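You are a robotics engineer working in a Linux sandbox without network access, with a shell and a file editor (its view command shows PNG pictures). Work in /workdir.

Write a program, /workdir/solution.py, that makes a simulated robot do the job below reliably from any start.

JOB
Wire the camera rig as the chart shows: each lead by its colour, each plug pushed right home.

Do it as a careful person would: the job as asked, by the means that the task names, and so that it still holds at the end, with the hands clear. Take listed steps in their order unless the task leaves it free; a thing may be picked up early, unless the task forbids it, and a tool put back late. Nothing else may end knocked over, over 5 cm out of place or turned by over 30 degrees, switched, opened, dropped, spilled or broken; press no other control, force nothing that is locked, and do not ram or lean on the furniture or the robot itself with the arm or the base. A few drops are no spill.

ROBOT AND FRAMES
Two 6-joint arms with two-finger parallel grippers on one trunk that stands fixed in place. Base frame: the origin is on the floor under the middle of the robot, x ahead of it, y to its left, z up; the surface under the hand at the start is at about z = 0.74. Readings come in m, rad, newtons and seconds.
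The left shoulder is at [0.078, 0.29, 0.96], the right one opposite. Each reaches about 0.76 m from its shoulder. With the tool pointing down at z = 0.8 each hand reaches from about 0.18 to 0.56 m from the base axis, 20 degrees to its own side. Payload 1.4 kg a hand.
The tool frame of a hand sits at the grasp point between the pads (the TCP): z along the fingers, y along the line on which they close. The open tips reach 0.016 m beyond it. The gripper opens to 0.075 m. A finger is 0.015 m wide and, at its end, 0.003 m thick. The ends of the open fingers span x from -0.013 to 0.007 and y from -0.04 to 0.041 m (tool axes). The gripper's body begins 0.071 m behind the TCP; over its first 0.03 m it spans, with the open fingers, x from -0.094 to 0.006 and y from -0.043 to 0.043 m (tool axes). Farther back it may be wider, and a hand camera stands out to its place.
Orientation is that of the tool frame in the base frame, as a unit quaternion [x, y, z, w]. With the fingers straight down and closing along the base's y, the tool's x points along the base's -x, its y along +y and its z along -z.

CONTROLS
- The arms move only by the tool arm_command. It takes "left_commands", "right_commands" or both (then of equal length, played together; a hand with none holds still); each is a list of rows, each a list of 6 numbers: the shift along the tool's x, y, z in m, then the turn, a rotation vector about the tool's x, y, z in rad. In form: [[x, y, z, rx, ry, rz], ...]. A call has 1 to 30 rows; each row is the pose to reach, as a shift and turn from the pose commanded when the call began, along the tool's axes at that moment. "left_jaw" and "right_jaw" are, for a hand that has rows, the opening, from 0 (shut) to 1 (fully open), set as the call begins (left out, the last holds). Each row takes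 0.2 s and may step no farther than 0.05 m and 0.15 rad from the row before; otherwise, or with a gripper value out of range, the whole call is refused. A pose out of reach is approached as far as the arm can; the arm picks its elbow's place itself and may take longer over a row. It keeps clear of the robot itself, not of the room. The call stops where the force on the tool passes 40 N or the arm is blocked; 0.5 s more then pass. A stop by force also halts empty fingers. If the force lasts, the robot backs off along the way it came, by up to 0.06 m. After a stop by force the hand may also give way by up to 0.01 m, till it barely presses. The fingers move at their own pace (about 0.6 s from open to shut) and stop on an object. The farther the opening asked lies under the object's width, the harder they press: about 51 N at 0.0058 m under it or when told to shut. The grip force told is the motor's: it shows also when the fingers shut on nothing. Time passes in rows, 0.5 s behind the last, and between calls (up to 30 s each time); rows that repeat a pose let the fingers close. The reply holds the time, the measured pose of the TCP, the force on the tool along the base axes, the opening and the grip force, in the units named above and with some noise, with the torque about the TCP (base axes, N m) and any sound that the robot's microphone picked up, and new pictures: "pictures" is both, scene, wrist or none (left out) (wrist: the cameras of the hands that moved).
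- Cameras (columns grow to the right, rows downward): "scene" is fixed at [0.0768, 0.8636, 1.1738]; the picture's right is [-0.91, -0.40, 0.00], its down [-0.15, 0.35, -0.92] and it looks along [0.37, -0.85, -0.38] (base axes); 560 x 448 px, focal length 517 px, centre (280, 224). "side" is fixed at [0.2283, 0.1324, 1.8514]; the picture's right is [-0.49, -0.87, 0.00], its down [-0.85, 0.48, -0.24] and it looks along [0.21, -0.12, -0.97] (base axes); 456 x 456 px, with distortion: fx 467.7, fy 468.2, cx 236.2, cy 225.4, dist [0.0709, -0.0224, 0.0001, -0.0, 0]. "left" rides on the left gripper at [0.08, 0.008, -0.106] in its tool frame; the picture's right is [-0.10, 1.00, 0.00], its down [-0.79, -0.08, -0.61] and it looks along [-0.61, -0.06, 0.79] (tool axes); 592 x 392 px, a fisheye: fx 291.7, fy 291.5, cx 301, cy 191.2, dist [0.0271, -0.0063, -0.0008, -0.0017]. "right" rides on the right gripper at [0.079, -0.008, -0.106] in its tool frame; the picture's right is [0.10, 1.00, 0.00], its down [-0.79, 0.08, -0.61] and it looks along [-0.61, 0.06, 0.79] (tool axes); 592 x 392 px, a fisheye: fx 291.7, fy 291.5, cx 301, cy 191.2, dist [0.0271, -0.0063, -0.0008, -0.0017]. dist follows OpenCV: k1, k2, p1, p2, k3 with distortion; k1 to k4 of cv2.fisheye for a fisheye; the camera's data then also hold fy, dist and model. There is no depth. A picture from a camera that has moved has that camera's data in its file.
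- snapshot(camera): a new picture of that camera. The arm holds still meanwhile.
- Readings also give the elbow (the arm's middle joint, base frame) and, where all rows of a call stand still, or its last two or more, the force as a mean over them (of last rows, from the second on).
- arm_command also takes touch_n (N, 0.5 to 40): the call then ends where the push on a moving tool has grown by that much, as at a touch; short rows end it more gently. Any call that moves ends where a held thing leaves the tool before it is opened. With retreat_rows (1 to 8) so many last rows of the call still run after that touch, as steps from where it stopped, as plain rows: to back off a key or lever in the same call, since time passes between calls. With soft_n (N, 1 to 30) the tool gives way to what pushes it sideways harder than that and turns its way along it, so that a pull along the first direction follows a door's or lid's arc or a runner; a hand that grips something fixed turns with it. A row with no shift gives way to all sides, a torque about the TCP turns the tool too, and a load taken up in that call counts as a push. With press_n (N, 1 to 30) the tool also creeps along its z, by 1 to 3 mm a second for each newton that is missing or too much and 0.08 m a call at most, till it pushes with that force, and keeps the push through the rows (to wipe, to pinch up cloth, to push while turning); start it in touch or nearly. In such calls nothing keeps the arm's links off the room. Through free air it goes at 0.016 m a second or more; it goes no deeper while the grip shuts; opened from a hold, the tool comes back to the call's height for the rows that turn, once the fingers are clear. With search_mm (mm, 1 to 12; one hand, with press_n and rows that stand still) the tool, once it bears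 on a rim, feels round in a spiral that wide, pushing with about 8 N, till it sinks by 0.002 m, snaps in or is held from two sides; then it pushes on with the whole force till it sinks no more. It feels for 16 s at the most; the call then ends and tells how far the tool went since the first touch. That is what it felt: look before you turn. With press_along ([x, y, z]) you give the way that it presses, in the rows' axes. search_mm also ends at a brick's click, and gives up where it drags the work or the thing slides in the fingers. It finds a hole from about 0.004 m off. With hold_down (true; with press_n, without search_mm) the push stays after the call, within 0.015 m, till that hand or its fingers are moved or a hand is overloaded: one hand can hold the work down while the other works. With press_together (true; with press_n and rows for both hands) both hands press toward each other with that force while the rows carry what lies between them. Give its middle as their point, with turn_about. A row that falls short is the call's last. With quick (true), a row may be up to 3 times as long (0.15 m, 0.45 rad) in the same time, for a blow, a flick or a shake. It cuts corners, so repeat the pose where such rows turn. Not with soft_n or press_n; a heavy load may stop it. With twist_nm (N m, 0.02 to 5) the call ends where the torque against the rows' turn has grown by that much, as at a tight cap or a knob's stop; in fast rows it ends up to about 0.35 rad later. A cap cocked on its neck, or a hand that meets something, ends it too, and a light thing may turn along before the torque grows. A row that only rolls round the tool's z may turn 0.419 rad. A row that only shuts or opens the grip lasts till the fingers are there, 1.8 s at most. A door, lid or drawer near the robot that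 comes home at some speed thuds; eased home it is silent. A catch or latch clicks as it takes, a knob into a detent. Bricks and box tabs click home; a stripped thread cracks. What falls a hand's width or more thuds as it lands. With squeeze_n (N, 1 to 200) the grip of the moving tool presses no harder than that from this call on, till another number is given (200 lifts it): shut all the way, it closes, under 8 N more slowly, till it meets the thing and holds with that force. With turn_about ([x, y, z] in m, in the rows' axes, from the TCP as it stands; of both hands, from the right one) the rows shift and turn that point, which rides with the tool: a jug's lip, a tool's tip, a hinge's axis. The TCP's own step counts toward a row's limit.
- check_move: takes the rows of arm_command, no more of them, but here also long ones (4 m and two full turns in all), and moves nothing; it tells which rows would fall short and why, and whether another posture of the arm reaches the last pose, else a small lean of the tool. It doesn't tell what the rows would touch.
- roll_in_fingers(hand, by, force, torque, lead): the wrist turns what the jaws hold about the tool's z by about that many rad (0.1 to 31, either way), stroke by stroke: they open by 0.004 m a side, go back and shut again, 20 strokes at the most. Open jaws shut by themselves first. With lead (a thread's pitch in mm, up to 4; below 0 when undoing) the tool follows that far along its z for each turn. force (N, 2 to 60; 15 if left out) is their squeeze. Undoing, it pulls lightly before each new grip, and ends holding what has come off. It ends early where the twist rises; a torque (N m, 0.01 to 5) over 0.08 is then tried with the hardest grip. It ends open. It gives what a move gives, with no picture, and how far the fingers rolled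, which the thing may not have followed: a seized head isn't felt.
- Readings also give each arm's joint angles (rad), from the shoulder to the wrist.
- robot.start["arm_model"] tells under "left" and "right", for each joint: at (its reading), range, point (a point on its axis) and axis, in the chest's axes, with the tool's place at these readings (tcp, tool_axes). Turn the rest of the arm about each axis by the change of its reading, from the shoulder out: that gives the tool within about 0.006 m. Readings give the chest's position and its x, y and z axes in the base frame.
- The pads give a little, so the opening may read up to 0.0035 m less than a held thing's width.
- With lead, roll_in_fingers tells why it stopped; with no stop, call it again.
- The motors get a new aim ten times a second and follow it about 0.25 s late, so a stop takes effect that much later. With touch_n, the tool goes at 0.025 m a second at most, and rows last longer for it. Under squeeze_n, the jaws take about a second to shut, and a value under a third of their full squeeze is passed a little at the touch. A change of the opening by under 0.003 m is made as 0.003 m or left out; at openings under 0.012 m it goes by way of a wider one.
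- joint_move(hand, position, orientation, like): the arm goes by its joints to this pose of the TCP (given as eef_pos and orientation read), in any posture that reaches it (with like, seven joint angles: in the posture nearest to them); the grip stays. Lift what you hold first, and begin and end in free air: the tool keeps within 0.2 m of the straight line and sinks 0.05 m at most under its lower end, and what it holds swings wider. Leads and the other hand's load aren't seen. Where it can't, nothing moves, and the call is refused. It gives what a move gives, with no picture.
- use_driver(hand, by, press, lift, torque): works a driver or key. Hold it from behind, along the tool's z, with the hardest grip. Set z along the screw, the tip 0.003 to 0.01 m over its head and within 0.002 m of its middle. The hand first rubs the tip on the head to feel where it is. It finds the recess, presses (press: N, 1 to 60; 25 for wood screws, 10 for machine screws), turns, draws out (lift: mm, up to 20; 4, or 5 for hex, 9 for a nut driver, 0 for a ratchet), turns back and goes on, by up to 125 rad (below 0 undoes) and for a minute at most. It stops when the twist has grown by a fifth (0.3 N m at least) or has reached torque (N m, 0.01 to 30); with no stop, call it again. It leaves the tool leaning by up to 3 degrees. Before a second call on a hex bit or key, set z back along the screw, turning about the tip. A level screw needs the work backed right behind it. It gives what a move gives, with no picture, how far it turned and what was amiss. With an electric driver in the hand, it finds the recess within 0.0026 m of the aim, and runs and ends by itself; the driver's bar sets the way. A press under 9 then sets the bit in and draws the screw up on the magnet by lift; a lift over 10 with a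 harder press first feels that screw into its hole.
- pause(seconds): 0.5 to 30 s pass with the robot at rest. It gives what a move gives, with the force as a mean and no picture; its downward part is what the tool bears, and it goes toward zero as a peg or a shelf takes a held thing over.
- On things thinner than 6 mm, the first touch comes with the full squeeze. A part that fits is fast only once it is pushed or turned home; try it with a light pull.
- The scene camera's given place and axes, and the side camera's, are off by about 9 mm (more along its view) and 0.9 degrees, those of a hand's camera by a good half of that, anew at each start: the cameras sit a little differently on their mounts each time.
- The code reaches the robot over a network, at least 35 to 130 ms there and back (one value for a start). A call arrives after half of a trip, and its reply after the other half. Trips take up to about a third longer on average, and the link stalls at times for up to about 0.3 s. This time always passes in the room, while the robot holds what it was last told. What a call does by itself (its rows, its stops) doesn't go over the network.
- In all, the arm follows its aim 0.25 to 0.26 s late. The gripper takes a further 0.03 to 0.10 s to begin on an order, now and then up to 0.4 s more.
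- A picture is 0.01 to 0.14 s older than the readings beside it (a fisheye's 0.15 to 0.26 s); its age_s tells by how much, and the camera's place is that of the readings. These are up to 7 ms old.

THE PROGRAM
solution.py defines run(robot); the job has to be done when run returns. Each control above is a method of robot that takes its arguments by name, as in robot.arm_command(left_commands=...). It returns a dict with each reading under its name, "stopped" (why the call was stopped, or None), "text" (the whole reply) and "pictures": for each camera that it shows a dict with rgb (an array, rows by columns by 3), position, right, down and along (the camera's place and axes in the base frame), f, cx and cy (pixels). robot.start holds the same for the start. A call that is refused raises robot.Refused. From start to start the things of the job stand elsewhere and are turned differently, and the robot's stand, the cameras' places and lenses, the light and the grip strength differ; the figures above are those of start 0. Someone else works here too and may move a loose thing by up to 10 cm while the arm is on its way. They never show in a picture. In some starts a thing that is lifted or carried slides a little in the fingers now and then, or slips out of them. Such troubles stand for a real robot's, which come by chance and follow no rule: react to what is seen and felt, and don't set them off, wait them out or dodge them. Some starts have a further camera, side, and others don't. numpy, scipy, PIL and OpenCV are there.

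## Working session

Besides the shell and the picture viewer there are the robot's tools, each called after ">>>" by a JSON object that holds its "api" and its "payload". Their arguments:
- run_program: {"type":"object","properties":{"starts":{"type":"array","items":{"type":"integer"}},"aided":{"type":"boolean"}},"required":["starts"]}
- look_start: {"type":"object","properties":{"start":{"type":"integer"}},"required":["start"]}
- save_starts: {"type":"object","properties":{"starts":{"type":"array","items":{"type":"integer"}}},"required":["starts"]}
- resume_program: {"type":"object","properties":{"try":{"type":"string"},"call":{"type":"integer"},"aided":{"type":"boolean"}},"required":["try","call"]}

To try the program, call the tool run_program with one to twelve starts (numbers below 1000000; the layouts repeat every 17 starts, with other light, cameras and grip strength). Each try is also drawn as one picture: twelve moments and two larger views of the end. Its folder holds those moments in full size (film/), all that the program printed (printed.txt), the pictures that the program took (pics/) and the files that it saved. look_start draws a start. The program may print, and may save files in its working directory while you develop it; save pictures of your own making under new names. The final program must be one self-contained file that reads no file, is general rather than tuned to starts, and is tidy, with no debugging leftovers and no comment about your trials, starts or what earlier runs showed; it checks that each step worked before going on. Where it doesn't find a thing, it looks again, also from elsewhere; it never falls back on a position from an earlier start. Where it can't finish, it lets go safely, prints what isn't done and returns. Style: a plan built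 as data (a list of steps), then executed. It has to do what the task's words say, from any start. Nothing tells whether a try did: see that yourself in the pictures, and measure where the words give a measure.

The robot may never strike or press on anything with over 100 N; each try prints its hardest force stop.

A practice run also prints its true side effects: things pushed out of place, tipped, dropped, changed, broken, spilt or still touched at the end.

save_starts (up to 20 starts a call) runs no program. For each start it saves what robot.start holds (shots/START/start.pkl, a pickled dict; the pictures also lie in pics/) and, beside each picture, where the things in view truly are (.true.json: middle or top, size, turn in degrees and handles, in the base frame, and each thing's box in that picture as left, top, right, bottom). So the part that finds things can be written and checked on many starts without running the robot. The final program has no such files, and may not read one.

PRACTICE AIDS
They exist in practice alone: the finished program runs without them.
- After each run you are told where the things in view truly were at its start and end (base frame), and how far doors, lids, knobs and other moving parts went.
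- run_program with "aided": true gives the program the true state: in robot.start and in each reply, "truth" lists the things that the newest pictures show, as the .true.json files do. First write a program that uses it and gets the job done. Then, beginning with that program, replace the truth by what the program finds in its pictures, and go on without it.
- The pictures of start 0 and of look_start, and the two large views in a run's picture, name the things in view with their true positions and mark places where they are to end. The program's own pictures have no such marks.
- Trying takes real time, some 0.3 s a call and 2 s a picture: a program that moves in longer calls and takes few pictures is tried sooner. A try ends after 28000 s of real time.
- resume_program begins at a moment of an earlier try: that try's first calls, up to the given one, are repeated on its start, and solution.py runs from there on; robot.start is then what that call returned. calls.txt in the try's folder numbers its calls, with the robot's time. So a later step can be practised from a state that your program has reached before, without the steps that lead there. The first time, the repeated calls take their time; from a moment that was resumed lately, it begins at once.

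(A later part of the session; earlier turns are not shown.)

View /workdir/v/ov8.png

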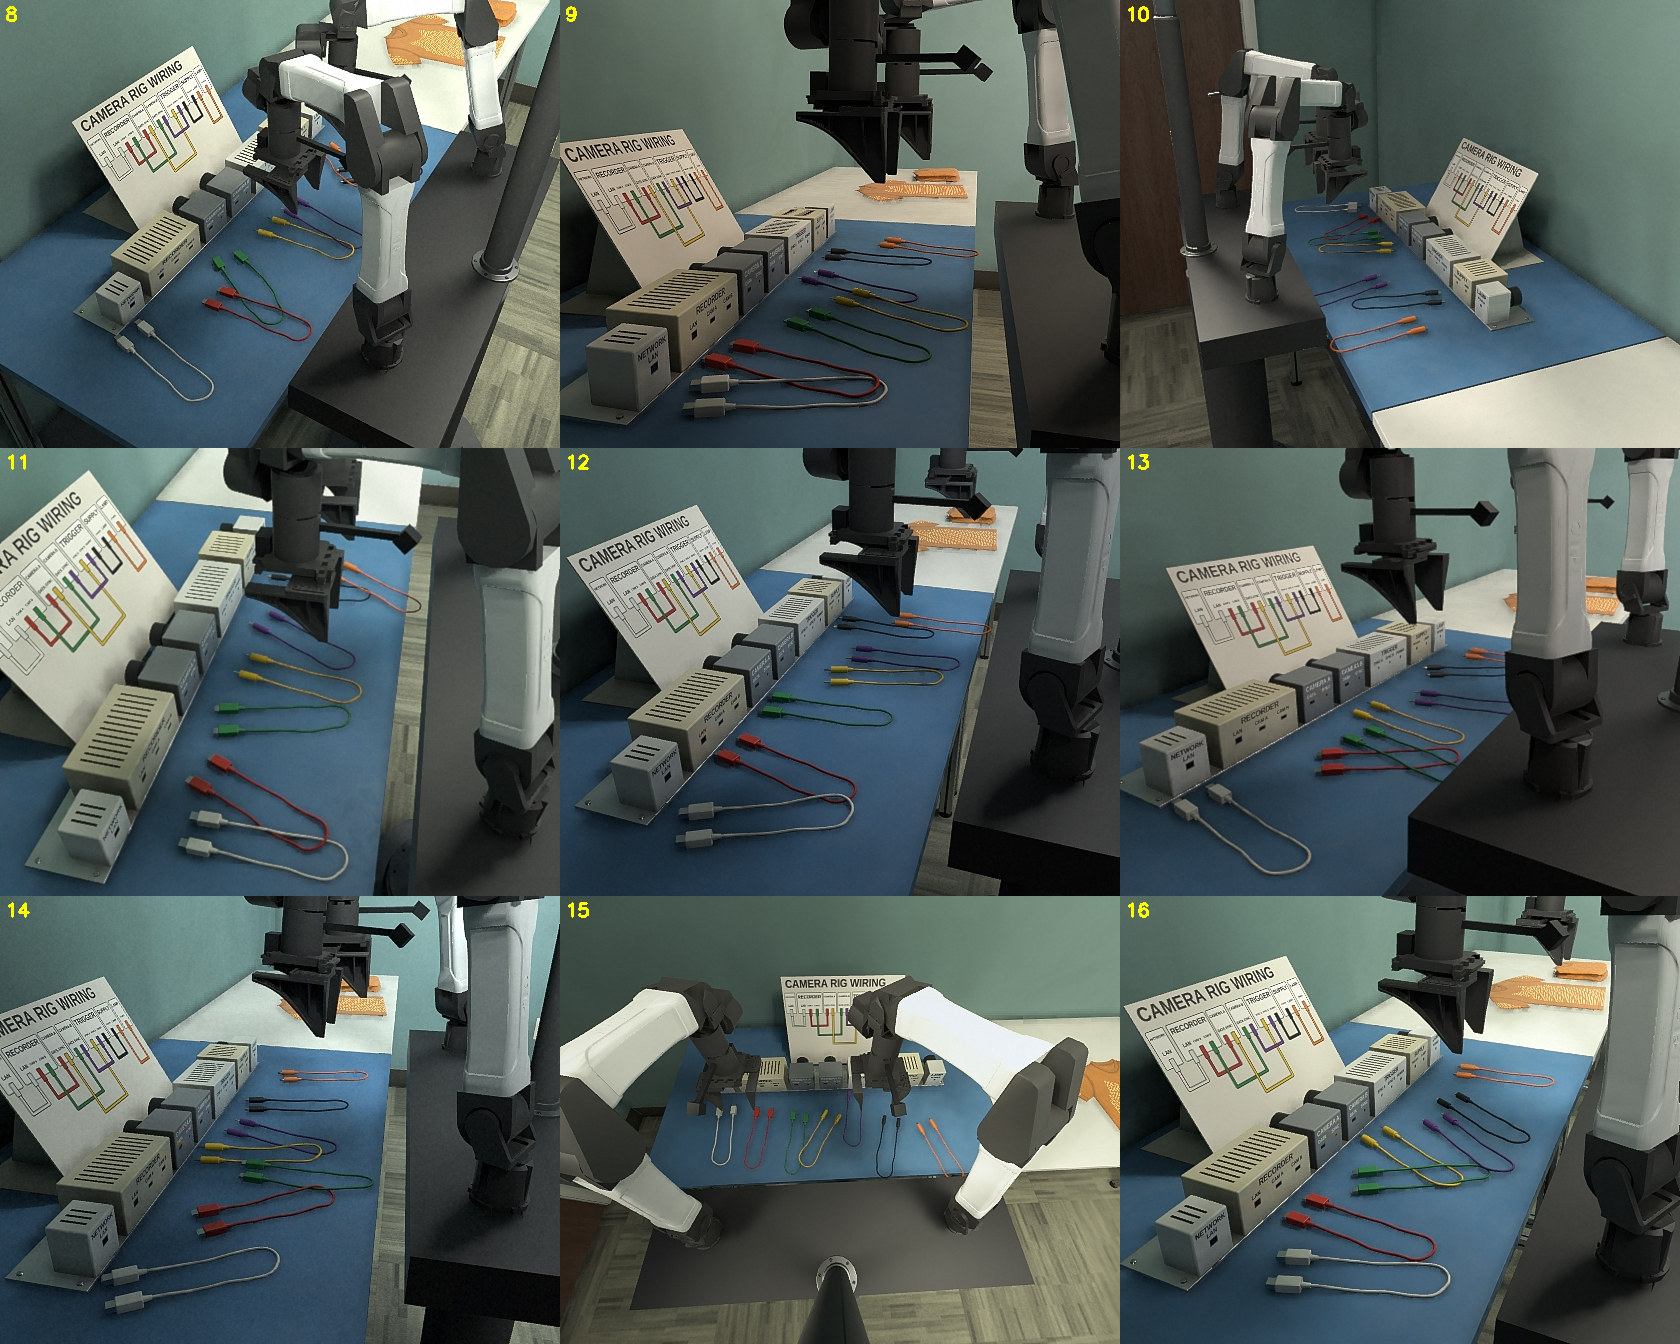

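View /workdir/v/a.png

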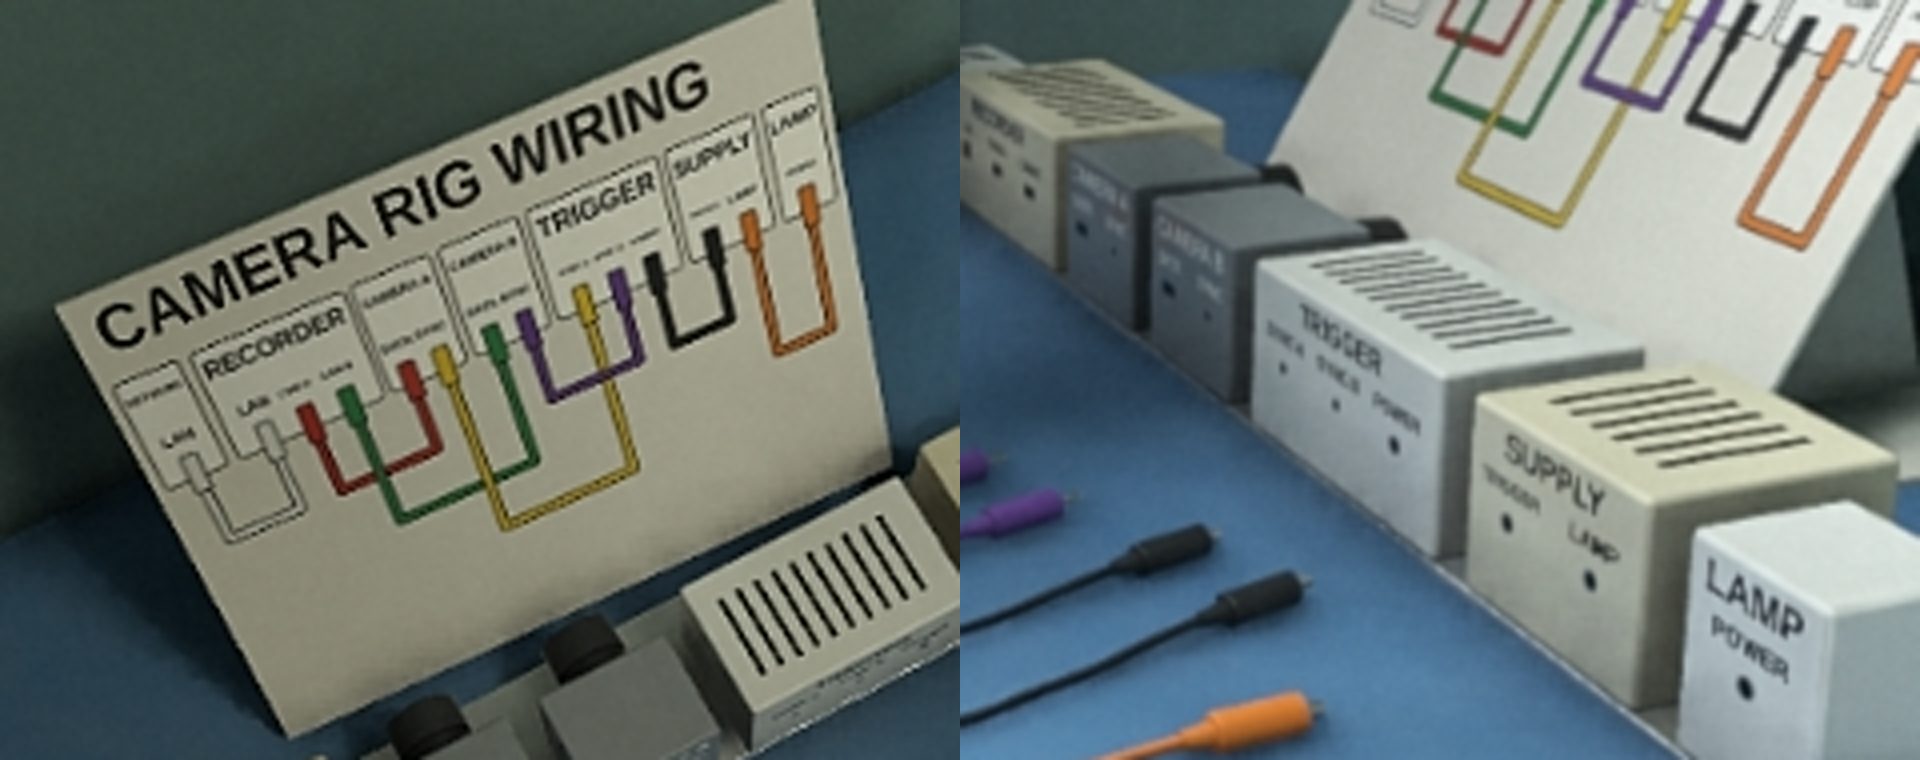

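```bash
cd /workdir; python3 - <<'E'
import json,glob,collections
names=collections.Counter()
for f in sorted(glob.glob('shots/*/pics/*.true.json')):
    d=json.load(open(f))
    for t in d['things']:
        names[(t['name'],tuple(t.get('size',[])),tuple(sorted(t.keys())))]+=1
for k,v in names.items(): print(v,k)
for s in range(17):
    seen={}
    for f in glob.glob(f'shots/{s}/pics/*.true.json'):
        for t in json.load(open(f))['things']:
            if 'plug' in t['name']: seen[(t['name'][:3],)+tuple(t['centre'])]=(t['yaw'],t['tilt'])
    print(s,' '.join(f"{k[0]}({k[1]:.2f},{k[2]:.2f},{k[3]:.3f},{v[0]:.0f})" for k,v in sorted(seen.items(),key=lambda kv:-kv[0][2])))
E
```

```text
68 ('white lead', (), ('box', 'centre', 'corners', 'name', 'top_z'))
129 ('white plug', (0.017, 0.014, 0.056), ('box', 'centre', 'foot_top_z', 'name', 'size', 'tilt', 'yaw'))
68 ('red lead', (), ('box', 'centre', 'corners', 'name', 'top_z'))
130 ('red plug', (0.017, 0.012, 0.052), ('box', 'centre', 'foot_top_z', 'name', 'size', 'tilt', 'yaw'))
67 ('green lead', (), ('box', 'centre', 'corners', 'name', 'top_z'))
131 ('green plug', (0.017, 0.012, 0.052), ('box', 'centre', 'foot_top_z', 'name', 'size', 'tilt', 'yaw'))
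68 ('yellow lead', (), ('box', 'centre', 'corners', 'name', 'top_z'))
9 ('yellow plug', (0.013, 0.013, 0.057), ('centre', 'foot_top_z', 'name', 'size', 'tilt', 'yaw'))
127 ('yellow plug', (0.013, 0.013, 0.057), ('box', 'centre', 'foot_top_z', 'name', 'size', 'tilt', 'yaw'))
68 ('purple lead', (), ('box', 'centre', 'corners', 'name', 'top_z'))
134 ('purple plug', (0.013, 0.013, 0.057), ('box', 'centre', 'foot_top_z', 'name', 'size', 'tilt', 'yaw'))
67 ('black lead', (), ('box', 'centre', 'corners', 'name', 'top_z'))
5 ('green plug', (0.017, 0.012, 0.052), ('centre', 'foot_top_z', 'name', 'size', 'tilt', 'yaw'))
6 ('red plug', (0.017, 0.012, 0.052), ('centre', 'foot_top_z', 'name', 'size', 'tilt', 'yaw'))
7 ('white plug', (0.017, 0.014, 0.056), ('centre', 'foot_top_z', 'name', 'size', 'tilt', 'yaw'))
2 ('purple plug', (0.013, 0.013, 0.057), ('centre', 'foot_top_z', 'name', 'size', 'tilt', 'yaw'))
1 ('green lead', (), ('centre', 'corners', 'name', 'top_z'))
1 ('black lead', (), ('centre', 'corners', 'name', 'top_z'))
0 whi(0.47,0.45,0.747,-108) whi(0.46,0.40,0.747,-108) red(0.44,0.29,0.746,-80) red(0.45,0.24,0.746,-80) gre(0.39,0.18,0.746,-98) gre(0.38,0.14,0.746,-101) yel(0.48,0.03,0.746,-90) yel(0.48,-0.02,0.746,-91) pur(0.46,-0.07,0.746,-108) pur(0.44,-0.12,0.746,-114)
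1 whi(0.47,0.42,0.747,-79) whi(0.48,0.37,0.747,-79) red(0.41,0.24,0.746,-83) red(0.41,0.19,0.746,-83) gre(0.48,0.14,0.746,-58) gre(0.51,0.10,0.746,-58) yel(0.50,0.02,0.746,-98) pur(0.35,-0.00,0.746,-73) yel(0.49,-0.03,0.746,-98) pur(0.37,-0.05,0.746,-73)
2 whi(0.50,0.45,0.747,-82) whi(0.51,0.40,0.747,-82) red(0.49,0.28,0.746,-79) red(0.50,0.23,0.746,-79) gre(0.44,0.17,0.746,-80) gre(0.45,0.12,0.746,-80) yel(0.41,0.03,0.746,-76) yel(0.42,-0.02,0.746,-76) pur(0.39,-0.05,0.746,-68) pur(0.42,-0.13,0.747,-76)
3 whi(0.42,0.48,0.747,-102) whi(0.41,0.43,0.747,-102) red(0.42,0.35,0.746,-105) red(0.40,0.30,0.746,-105) gre(0.43,0.24,0.746,-113) gre(0.41,0.20,0.746,-124) yel(0.45,0.14,0.746,-103) yel(0.44,0.09,0.746,-103) pur(0.42,-0.02,0.746,-106) pur(0.40,-0.07,0.746,-106)
4 whi(0.42,0.37,0.747,-103) whi(0.41,0.32,0.747,-105) red(0.47,0.27,0.746,-115) red(0.45,0.23,0.746,-115) gre(0.50,0.15,0.746,-105) gre(0.49,0.10,0.746,-105) yel(0.47,0.03,0.746,-65) yel(0.50,-0.01,0.746,-66) pur(0.43,-0.14,0.746,88) pur(0.41,-0.18,0.747,57)
5 whi(0.45,0.35,0.747,-121) whi(0.42,0.31,0.747,-121) red(0.46,0.24,0.746,-52) red(0.49,0.20,0.746,-52) gre(0.48,0.10,0.746,-101) gre(0.47,0.07,0.746,-93) yel(0.41,0.01,0.746,-72) pur(0.51,-0.04,0.746,-95) yel(0.43,-0.04,0.746,-72) pur(0.51,-0.09,0.746,-95)
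6 whi(0.50,0.37,0.747,-102) whi(0.49,0.32,0.747,-102) red(0.48,0.25,0.746,-107) red(0.47,0.20,0.746,-107) gre(0.43,0.12,0.746,-66) gre(0.45,0.08,0.746,-65) yel(0.40,0.01,0.747,-106) yel(0.39,-0.04,0.746,-114) pur(0.47,-0.07,0.747,133) pur(0.50,-0.11,0.746,102)
7 whi(0.49,0.46,0.747,-91) whi(0.49,0.41,0.747,-91) red(0.45,0.26,0.746,-103) red(0.43,0.21,0.746,-103) gre(0.42,0.15,0.746,-101) gre(0.42,0.10,0.746,-101) yel(0.37,0.04,0.746,-67) yel(0.39,-0.01,0.746,-67) pur(0.40,-0.07,0.746,-74) pur(0.41,-0.12,0.746,-74)
8 whi(0.51,0.45,0.747,-101) whi(0.50,0.40,0.747,-101) red(0.42,0.28,0.746,-85) red(0.42,0.24,0.746,-83) gre(0.48,0.18,0.746,-120) gre(0.45,0.14,0.746,-108) yel(0.45,0.04,0.746,-82) yel(0.44,-0.01,0.746,-83) pur(0.43,-0.05,0.746,-101) pur(0.43,-0.10,0.746,-100)
9 whi(0.47,0.29,0.747,-71) whi(0.49,0.25,0.747,-70) red(0.51,0.19,0.746,-103) red(0.49,0.14,0.746,-97) gre(0.45,0.05,0.746,-114) gre(0.43,0.01,0.746,-114) yel(0.40,-0.05,0.746,-112) yel(0.39,-0.10,0.746,-112) pur(0.49,-0.14,0.746,-110) pur(0.47,-0.19,0.746,-110)
10 whi(0.49,0.46,0.747,-110) whi(0.48,0.41,0.747,-110) red(0.49,0.33,0.746,-59) red(0.52,0.29,0.746,-59) gre(0.47,0.20,0.746,-98) gre(0.47,0.15,0.746,-100) yel(0.49,0.10,0.746,-113) yel(0.47,0.05,0.746,-113) pur(0.37,-0.10,0.746,-77) pur(0.38,-0.14,0.746,-77)
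11 whi(0.44,0.36,0.747,-91) whi(0.44,0.32,0.747,-89) red(0.47,0.27,0.746,-109) red(0.45,0.22,0.746,-111) gre(0.46,0.15,0.746,-74) gre(0.47,0.11,0.746,-74) yel(0.46,0.02,0.746,-98) yel(0.46,-0.03,0.746,-98) pur(0.48,-0.12,0.746,-116) pur(0.45,-0.16,0.746,-116)
12 whi(0.46,0.44,0.747,-62) whi(0.49,0.40,0.747,-62) red(0.51,0.28,0.746,-102) red(0.50,0.23,0.746,-103) gre(0.50,0.14,0.746,-84) gre(0.51,0.09,0.746,-84) yel(0.43,0.01,0.746,-71) yel(0.45,-0.04,0.746,-71) pur(0.42,-0.10,0.746,-83) pur(0.43,-0.14,0.746,-83)
13 whi(0.50,0.43,0.747,-99) whi(0.49,0.38,0.747,-99) red(0.40,0.24,0.746,-52) red(0.43,0.21,0.746,-51) gre(0.43,0.15,0.746,-101) gre(0.42,0.10,0.746,-101) yel(0.48,0.06,0.746,-96) yel(0.47,0.01,0.746,-96) pur(0.41,-0.05,0.746,-73) pur(0.42,-0.10,0.746,-73)
14 whi(0.48,0.45,0.747,-59) whi(0.51,0.41,0.747,-59) red(0.42,0.29,0.746,-55) red(0.45,0.24,0.746,-60) gre(0.41,0.14,0.746,-94) yel(0.50,0.10,0.746,-80) gre(0.41,0.09,0.746,-88) yel(0.51,0.05,0.746,-80) pur(0.48,-0.02,0.746,-104) pur(0.47,-0.07,0.746,-104)
15 whi(0.46,0.40,0.747,-87) whi(0.46,0.35,0.747,-87) red(0.45,0.26,0.746,-96) red(0.44,0.21,0.746,-96) gre(0.43,0.14,0.746,-93) gre(0.42,0.09,0.746,-96) yel(0.43,0.02,0.746,-118) yel(0.41,-0.03,0.746,-121) pur(0.51,-0.07,0.746,-98) pur(0.50,-0.12,0.746,-98)
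16 whi(0.43,0.38,0.747,-69) whi(0.45,0.33,0.747,-69) red(0.49,0.27,0.746,-92) red(0.49,0.22,0.746,-92) gre(0.44,0.15,0.746,-58) gre(0.46,0.11,0.746,-58) yel(0.51,0.02,0.746,-116) yel(0.49,-0.03,0.746,-115) pur(0.43,-0.08,0.746,-123) pur(0.41,-0.12,0.746,-125)
```

```bash
cd /workdir; cat > base.py <<'E'
import numpy as np, pickle, time, os
from scipy.spatial.transform import Rotation as Rot
DOWN = np.diag([-1.0, 1.0, -1.0])
def pose_R(yaw, tilt, roll=0.0):
    return Rot.from_euler('ZXY', [yaw, roll, -tilt]).as_matrix() @ DOWN
class Arm:
    def __init__(s, robot, name, log):
        s.robot, s.name, s.log = robot, name, log
        s.read(robot.start)
        s.cp, s.cR = s.p.copy(), s.R.copy()
    def read(s, r):
        s.last = r
        s.p = np.array(r[s.name+'_eef_pos']); s.R = Rot.from_quat(r[s.name+'_orientation']).as_matrix()
    def go(s, p, R, jaw=None, step=0.04, hold=1, pics=None, **kw):
        p=np.array(p,float)
        d = s.cR.T@(p-s.cp); w = Rot.from_matrix(s.cR.T@R).as_rotvec()
        n = max(1, int(np.ceil(max(np.linalg.norm(d)/step, np.linalg.norm(w)/0.13))))
        rows = [[*(d*(i+1)/n), *(w*(i+1)/n)] for i in range(n)] 
        rows += [rows[-1]]*hold
        a = {s.name+'_commands': [[float(x) for x in r] for r in rows], **kw}
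        if jaw is not None: a[s.name+'_jaw']=jaw
        if pics: a['pictures']=pics
        t=time.time()
        r = s.robot.arm_command(**a)
        s.cp, s.cR = p, R
        s.read(r)
        print(s.name,'cmd',np.round(p,4),'err mm',np.round((s.p-p)*1000,1),'deg',np.round(np.degrees(Rot.from_matrix(s.R@R.T).as_rotvec()),2),'F',r[s.name+'_contact_force'],'w',r[s.name+'_gripper_width'],r['stopped'],'t',r['t'],'real %.1f'%(time.time()-t))
        s.log.append((s.name,p,R,r))
        return r
    def snap(s, cam=None):
        t=time.time()
        r=s.robot.snapshot(camera=cam or s.name)
        print('snap real %.1f'%(time.time()-t), r.get('t'))
        s.log.append(('snap',s.cp,s.cR,r))
        return r
E
cat > solution.py <<'E'
import sys; sys.path.insert(0,'/workdir')
from base import *
def run(robot):
    print(os.getcwd(), [a for a in dir(robot) if not a.startswith('_')])
    log=[]
    L=Arm(robot,'left',log); Rr=Arm(robot,'right',log)
    d=np.radians
    for y in (0.45,0.35,0.25,0.15,0.05):
        r=L.go([0.49,y,0.80],pose_R(0,d(25)),pics='wrist',hold=2)
    print(r['text'])
    r=L.go([0.44,0.05,0.79],pose_R(0,d(10)),pics='wrist',hold=2)
    r=L.go([0.41,0.17,0.79],pose_R(0,d(10)),pics='wrist',hold=2)
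    r=L.go([0.46,0.27,0.79],pose_R(0,d(10)),pics='wrist',hold=2)
    r=L.go([0.48,0.42,0.79],pose_R(0,d(10)),pics='wrist',hold=2)
    r=L.go([0.35,0.42,0.9],pose_R(0,d(0)),jaw=0,pics='wrist',hold=3)
    for y in (-0.35,-0.25,-0.15,-0.05):
        r=Rr.go([0.49,y,0.80],pose_R(0,d(25)),pics='wrist',hold=2)
    r=Rr.go([0.42,-0.25,0.79],pose_R(0,d(10)),pics='wrist',hold=2)
    r=Rr.snap()
    print(r['text'])
    r=Rr.go([0.35,-0.3,0.9],pose_R(0,d(0)),jaw=0.2,pics='both',hold=3)
    pickle.dump(log,open('log.pkl','wb'))
E
```

```text
(no output)
```

>>> {"api": "run_program", "payload": {"starts": [0], "aided": true}}

```text
start 0: the program ran to its end; ended at 31 s after 17 calls; force stops 0; side effects: none; picture: runs/002_start0/film.png
truly, at the start (base frame, m): white lead middle [0.351, 0.457, 0.743]; white plug middle [0.471, 0.445, 0.747], turned -108.0 degrees; white plug middle [0.456, 0.397, 0.747], turned -108.0 degrees; red lead middle [0.331, 0.251, 0.743]; red plug middle [0.441, 0.293, 0.746], turned -80.0 degrees; red plug middle [0.45, 0.244, 0.746], turned -80.0 degrees; green lead middle [0.268, 0.178, 0.743]; green plug middle [0.388, 0.183, 0.746], turned -98.0 degrees; green plug middle [0.379, 0.135, 0.746], turned -101.0 degrees; yellow lead middle [0.364, 0.003, 0.744]; yellow plug middle [0.484, 0.027, 0.746], turned -90.0 degrees; yellow plug middle [0.481, -0.022, 0.746], turned -91.0 degrees; purple lead middle [0.342, -0.048, 0.744]; purple plug middle [0.461, -0.072, 0.746], turned -108.0 degrees; purple plug middle [0.441, -0.117, 0.746], turned -114.0 degrees; black lead middle [0.289, -0.21, 0.743]
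truly, at the end (base frame, m): white lead middle [0.351, 0.457, 0.743]; white plug middle [0.471, 0.445, 0.747], turned -108.0 degrees; white plug middle [0.456, 0.397, 0.747], turned -108.0 degrees; red lead middle [0.331, 0.251, 0.743]; red plug middle [0.441, 0.293, 0.746], turned -80.0 degrees; red plug middle [0.45, 0.244, 0.746], turned -80.0 degrees; green lead middle [0.268, 0.178, 0.743]; green plug middle [0.388, 0.183, 0.746], turned -98.0 degrees; green plug middle [0.379, 0.135, 0.746], turned -101.0 degrees; yellow lead middle [0.364, 0.003, 0.744]; yellow plug middle [0.484, 0.027, 0.746], turned -90.0 degrees; yellow plug middle [0.481, -0.022, 0.746], turned -91.0 degrees; purple lead middle [0.342, -0.048, 0.744]; purple plug middle [0.461, -0.072, 0.746], turned -108.0 degrees; purple plug middle [0.441, -0.117, 0.746], turned -114.0 degrees; black lead middle [0.289, -0.21, 0.743]
15 0.8 ] err mm [-0.6 -0.1  2.6] deg [-0.56 -0.41 -0.12] F [-1.6, 0.2, 1.2] w 0.075 None t 8.1 real 1.7
left cmd [0.49 0.05 0.8 ] err mm [-1.5 -0.7  3. ] deg [-0.65 -0.29 -0.26] F [-1.9, 0.3, 0.1] w 0.075 None t 9.7 real 1.6
t: 9.7
left_eef_pos: [0.4885, 0.0493, 0.803]
left_orientation: [0.001, 0.976, -0.006, 0.219]
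left_contact_force: [-1.9, 0.3, 0.1]
left_mean force: [-2.4, 1.31, 0.1]
left_ft_torque: [-0.04, -0.03, -0.05]
left_gripper_width: 0.075
left_grasp_force: 0.1
left_joint angles: [0.559, 0.803, 0.0, 1.426, 0.524, 1.789, 0.515]
left_elbow: [0.2382, 0.1891, 1.143]
right_eef_pos: [0.2781, -0.4409, 0.9903]
right_orientation: [0.0, 1.0, -0.008, 0.0]
right_contact_force: [0.5, -0.7, 0.4]
right_mean force: [-0.26, -0.16, -0.06]
right_ft_torque: [0.02, -0.01, -0.02]
right_gripper_width: 0.075
right_grasp_force: 0.2
right_joint angles: [-0.485, 0.091, 0.0, 1.689, 1.354, 1.583, -0.485]
right_elbow: [0.0989, -0.3201, 1.2228]
left joints allow a turn about the tool's z of: [2.618, -1.571]
chest position: [-0.0001, -0.0, 0.9599]
chest axes: [[1.0, 0.0, 0.0], [0.0, 1.0, 0.0], [0.0, 0.0, 1.0]]
left cmd [0.44 0.05 0.79] err mm [2.  0.7 3.7] deg [-0.32 -0.55 -0.26] F [-1.0, 1.6, -0.2] w 0.075 None t 11.3 real 1.6
left cmd [0.41 0.17 0.79] err mm [-1.1  0.6 -3. ] deg [0.46 0.6  0.04] F [2.1, -0.9, -1.5] w 0.075 None t 13.2 real 1.6
left cmd [0.46 0.27 0.79] err mm [-1.1  0.9  3.1] deg [ 0.33 -0.44  0.14] F [-1.3, -0.2, -0.2] w 0.075 None t 14.8 real 1.7
left cmd [0.48 0.42 0.79] err mm [-0.8  2.1  3.6] deg [ 0.44 -0.33  0.27] F [-1.2, -0.1, -0.1] w 0.075 None t 16.6 real 1.9
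left cmd [0.35 0.42 0.9 ] err mm [ 2.1 -1.  -2.5] deg [-0.69  0.11  0.23] F [1.2, 0.5, -0.1] w 0.0 None t 18.8 real 1.7
right cmd [ 0.49 -0.35  0.8 ] err mm [-4.  -1.7  2.4] deg [0.06 0.18 0.25] F [-1.6, 0.2, 1.0] w 0.075 None t 21.5 real 2.0
right cmd [ 0.49 -0.25  0.8 ] err mm [-0.8  0.4  0.8] deg [ 0.15 -0.29  0.39] F [-0.9, -0.3, -0.3] w 0.075 None t 23.1 real 1.6
right cmd [ 0.49 -0.15  0.8 ] err mm [-0.9  1.4  2.3] deg [ 0.26 -0.29  0.41] F [-1.8, -0.5, -0.3] w 0.075 None t 24.7 real 1.6
right cmd [ 0.49 -0.05  0.8 ] err mm [-1.5  0.9  3.8] deg [ 0.48 -0.29  0.46] F [-1.5, -1.1, 0.4] w 0.075 None t 26.3 real 1.8
right cmd [ 0.42 -0.25  0.79] err mm [-0.6 -0.7 -6.4] deg [-0.35  0.36  0.08] F [-0.1, 0.5, -0.1] w 0.075 None t 28.6 real 2.0
snap real 0.7 None
taken
right cmd [ 0.35 -0.3   0.9 ] err mm [ 0.3  0.1 -5.8] deg [-0.34  0.69  0.  ] F [-0.3, 0.3, -0.8] w 0.0153 None t 30.7 real 1.7
```

```bash
cd /workdir; ls runs/002_start0 runs/002_start0/*/ | head -90; head -5 runs/002_start0/printed.txt; cat runs/002_start0/calls.txt | head -5; ls
```

```text
runs/002_start0:
calls.txt
film
film.png
log.pkl
pics
printed.txt
solution.py

runs/002_start0/film/:
00_0s.png
01_6s.png
02_6s.png
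03_13s.png
04_13s.png
05_19s.png
06_19s.png
07_25s.png
08_25s.png
09_31s.png
10_31s.png
11_31s.png

runs/002_start0/pics/:
000_left.json
000_left.png
000_right.json
000_right.png
000_scene.json
000_scene.png
000_side.json
000_side.png
001_left.json
001_left.png
002_left.json
002_left.png
003_left.json
003_left.png
005_left.json
005_left.png
006_left.json
006_left.png
007_left.json
007_left.png
008_left.json
008_left.png
010_left.json
010_left.png
011_left.json
011_left.png
012_left.json
012_left.png
014_right.json
014_right.png
015_right.json
015_right.png
016_right.json
016_right.png
018_right.json
018_right.png
019_right.json
019_right.png
020_right.json
020_right.png
021_right.json
021_right.png
021_scene.json
021_scene.png
/workdir/runs/002_start0 ['Refused', 'start']
left cmd [0.49 0.45 0.8 ] err mm [-1.3 -1.4  1.6] deg [ 0.04 -0.07  0.36] F [-1.4, -1.4, 0.3] w 0.075 None t 3.2 real 2.3
left cmd [0.49 0.35 0.8 ] err mm [-0.5 -2.2 -3.9] deg [-0.53  0.51 -0.24] F [2.1, 0.4, -0.5] w 0.075 None t 4.8 real 1.4
left cmd [0.49 0.25 0.8 ] err mm [-4.4 -0.1 -4.9] deg [-0.4   0.63 -0.32] F [-1.2, -0.2, -0.5] w 0.075 None t 6.5 real 1.7
left cmd [0.49 0.15 0.8 ] err mm [-0.6 -0.1  2.6] deg [-0.56 -0.41 -0.12] F [-1.6, 0.2, 1.2] w 0.075 None t 8.1 real 1.7
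1 3.2 s arm_command
2 4.8 s arm_command
3 6.5 s arm_command
4 8.1 s arm_command
5 9.7 s arm_command
__pycache__
base.py
pics
runs
shots
solution.py
start0
v
```

```bash
cd /workdir; cat > mont.py <<'E'
import sys, cv2, numpy as np, pickle
def mont(ims, cols, path, labels=None, scale=1):
    h=max(i.shape[0] for i in ims); w=max(i.shape[1] for i in ims)
    rows=(len(ims)+cols-1)//cols
    o=np.zeros((rows*h,cols*w,3),np.uint8)
    for k,i in enumerate(ims):
        i=np.ascontiguousarray(i).copy()
        cv2.putText(i,str(labels[k] if labels else k),(4,16),0,0.5,(255,255,0),1,cv2.LINE_AA)
        o[k//cols*h:k//cols*h+i.shape[0],k%cols*w:k%cols*w+i.shape[1]]=i
    if scale!=1: o=cv2.resize(o,None,fx=scale,fy=scale,interpolation=cv2.INTER_CUBIC if scale>1 else cv2.INTER_AREA)
    cv2.imwrite(path,o[:,:,::-1])
E
python3 - <<'E'
import pickle
from mont import *
log=pickle.load(open('runs/002_start0/log.pkl','rb'))
ims=[np.rot90(r['pictures'][n]['rgb'],2) for n,p,R,r in log if n!='snap']
mont(ims[:15],3,'v/a.png')
print(log[-2][3].keys(), log[-2][3]['pictures']['right'].keys())
print(log[-1][3].keys())
print([t['name'] for t in log[-3][3]['truth']])
print(log[-3][3]['truth'][-1])
E
```

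```text
dict_keys(['stopped', 'text', 'taken', 'truth', 'pictures']) dict_keys(['position', 'right', 'down', 'along', 'f', 'cx', 'cy', 'fy', 'dist', 'model', 'age_s', 'rgb'])
dict_keys(['stopped', 'text', 't', 'left_eef_pos', 'left_orientation', 'left_contact_force', 'left_mean force', 'left_ft_torque', 'left_gripper_width', 'left_grasp_force', 'left_joint angles', 'left_elbow', 'right_eef_pos', 'right_orientation', 'right_contact_force', 'right_mean force', 'right_ft_torque', 'right_gripper_width', 'right_grasp_force', 'right_joint angles', 'right_elbow', "right joints allow a turn about the tool's z of", 'chest position', 'chest axes', 'truth', 'pictures'])
['white lead', 'white plug', 'white plug', 'red lead', 'red plug', 'red plug', 'green lead', 'green plug', 'green plug', 'yellow lead', 'yellow plug', 'yellow plug', 'purple lead', 'purple plug', 'purple plug', 'black lead']
{'name': 'black lead', 'centre': [0.289, -0.21, 0.743], 'corners': [[0.37, -0.261, 0.746], [0.385, -0.213, 0.746], [0.224, -0.171, 0.742], [0.211, -0.206, 0.742]], 'top_z': 0.746}
```

View /workdir/v/a.png

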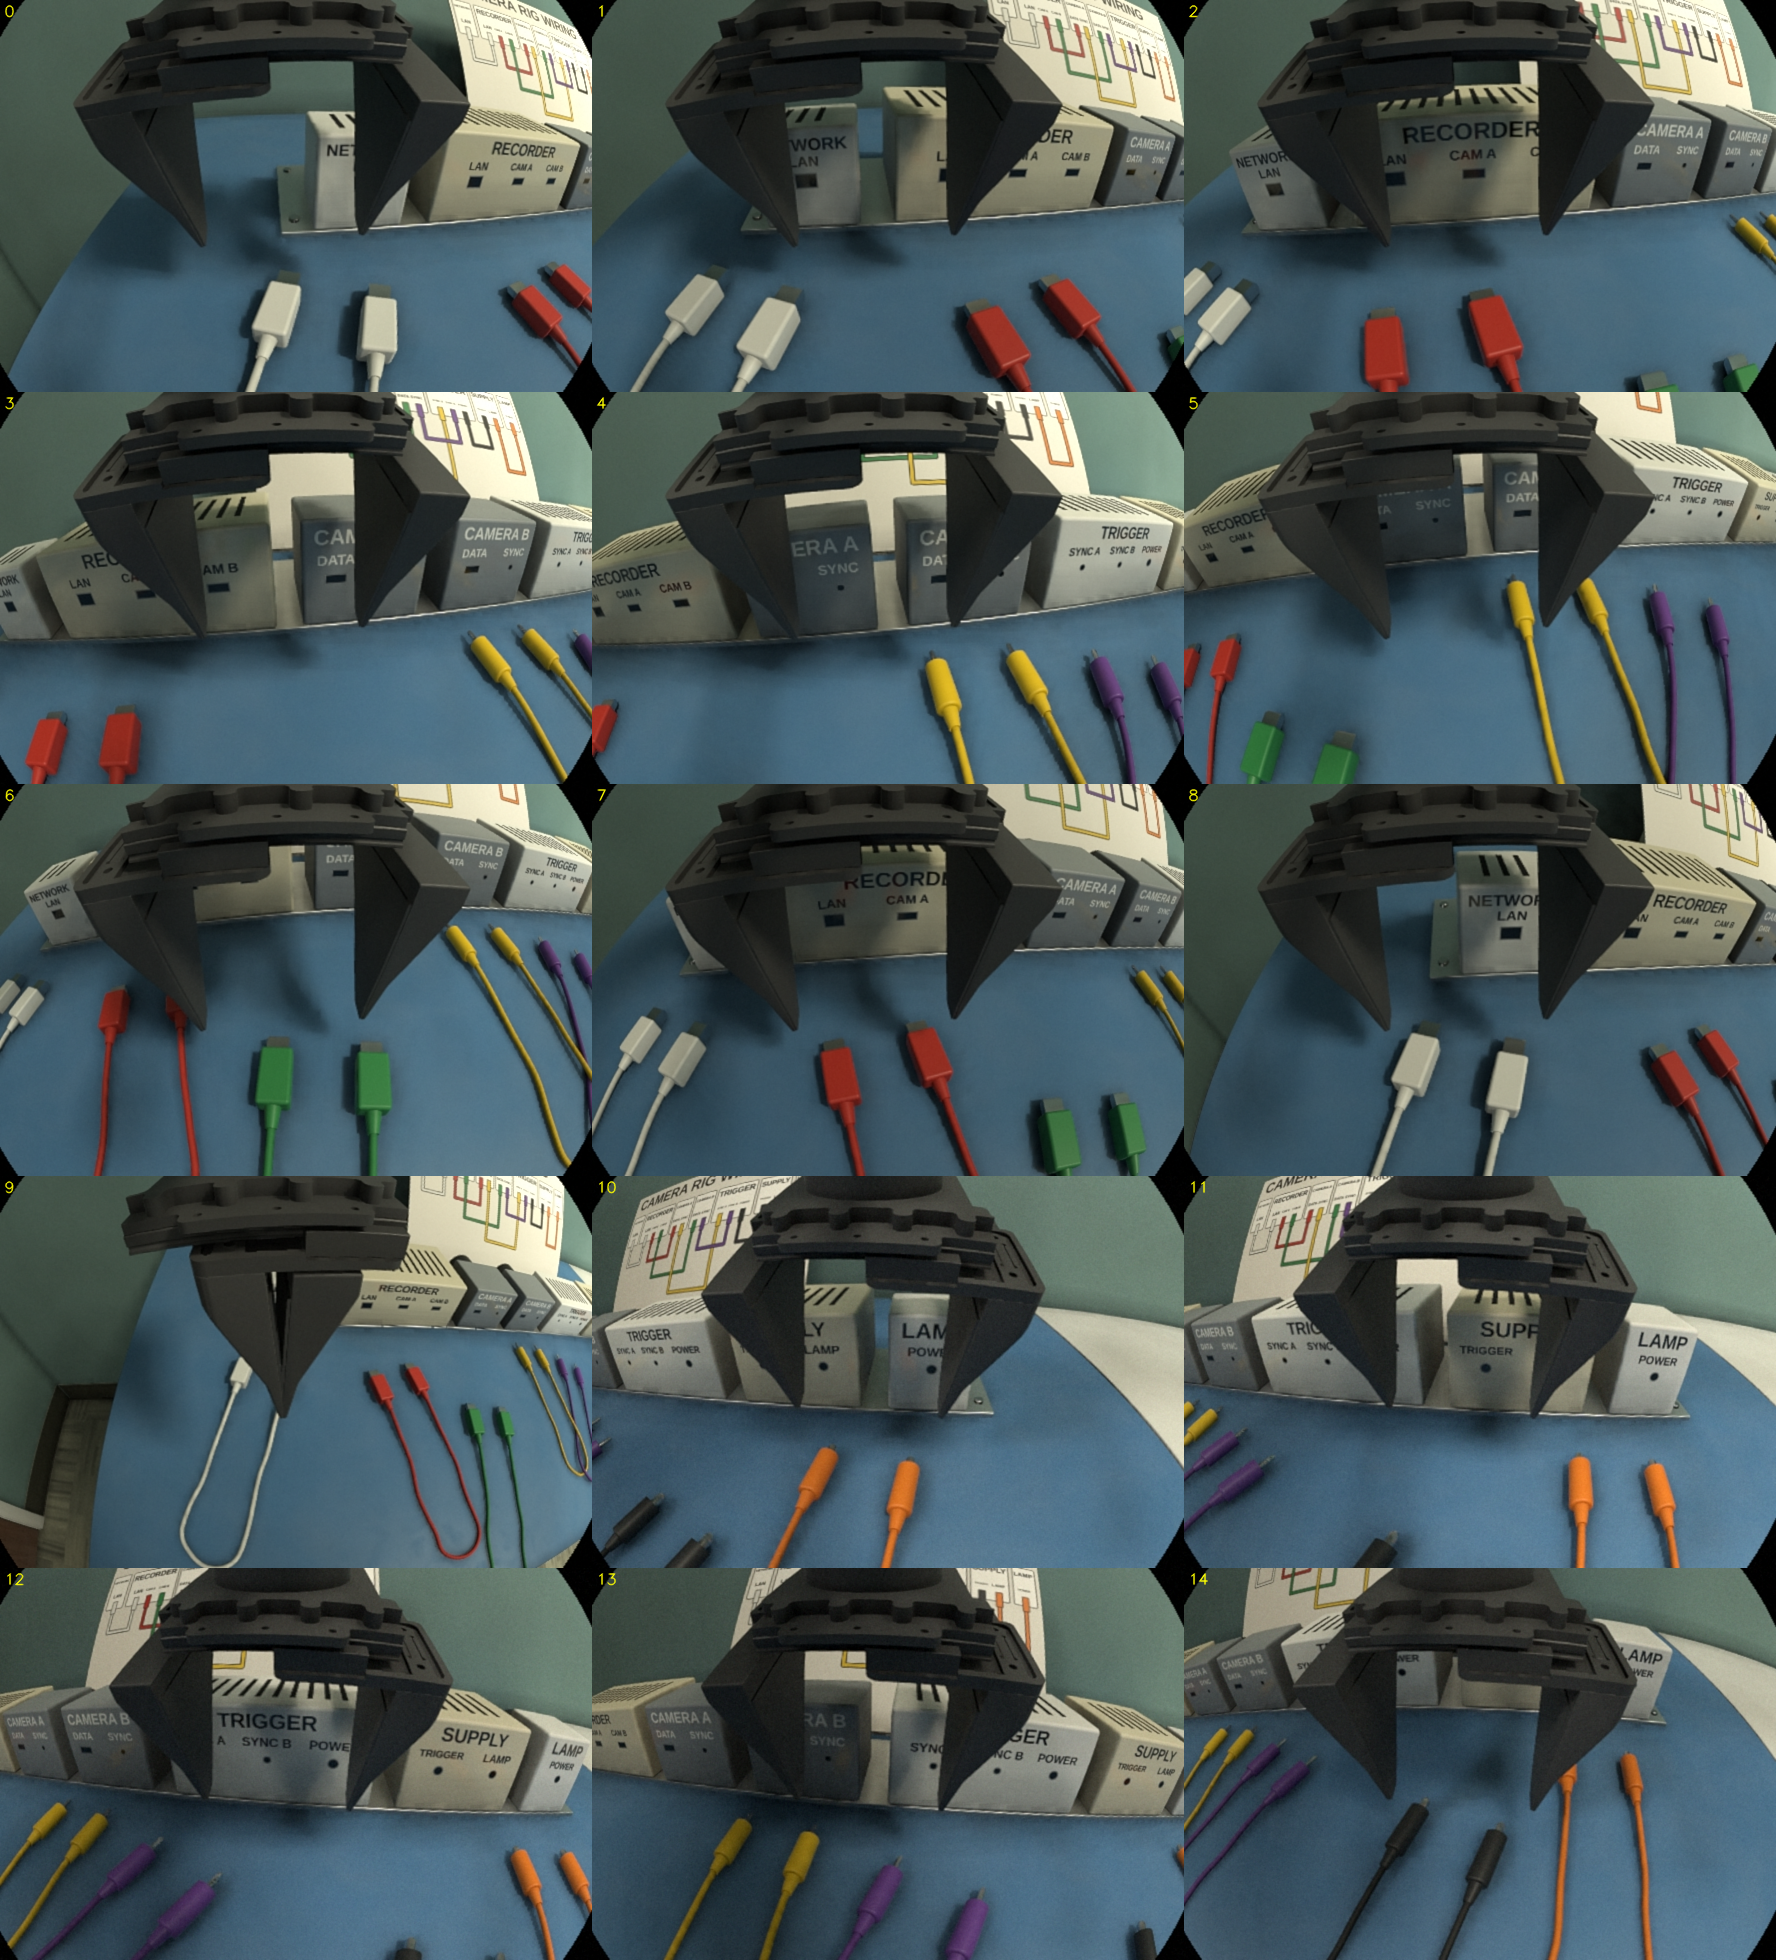

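```bash
cd /workdir; python3 - <<'E'
import pickle
from mont import *
log=pickle.load(open('runs/002_start0/log.pkl','rb'))
ims=[np.rot90(r['pictures'][n]['rgb'],2) for n,p,R,r in log if n!='snap']
c=[ims[0][250:392,220:420],ims[2][250:392,160:360],ims[4][240:382,300:500],ims[10][250:392,150:350],ims[12][250:392,50:250],ims[14][210:352,170:370],ims[2][100:242,180:380],ims[4][110:252,180:380],ims[12][110:252,190:390]]
mont([cv2.resize(i,None,fx=3,fy=3,interpolation=cv2.INTER_CUBIC) for i in c],3,'v/a.png')
E
```

```text
(no output)
```

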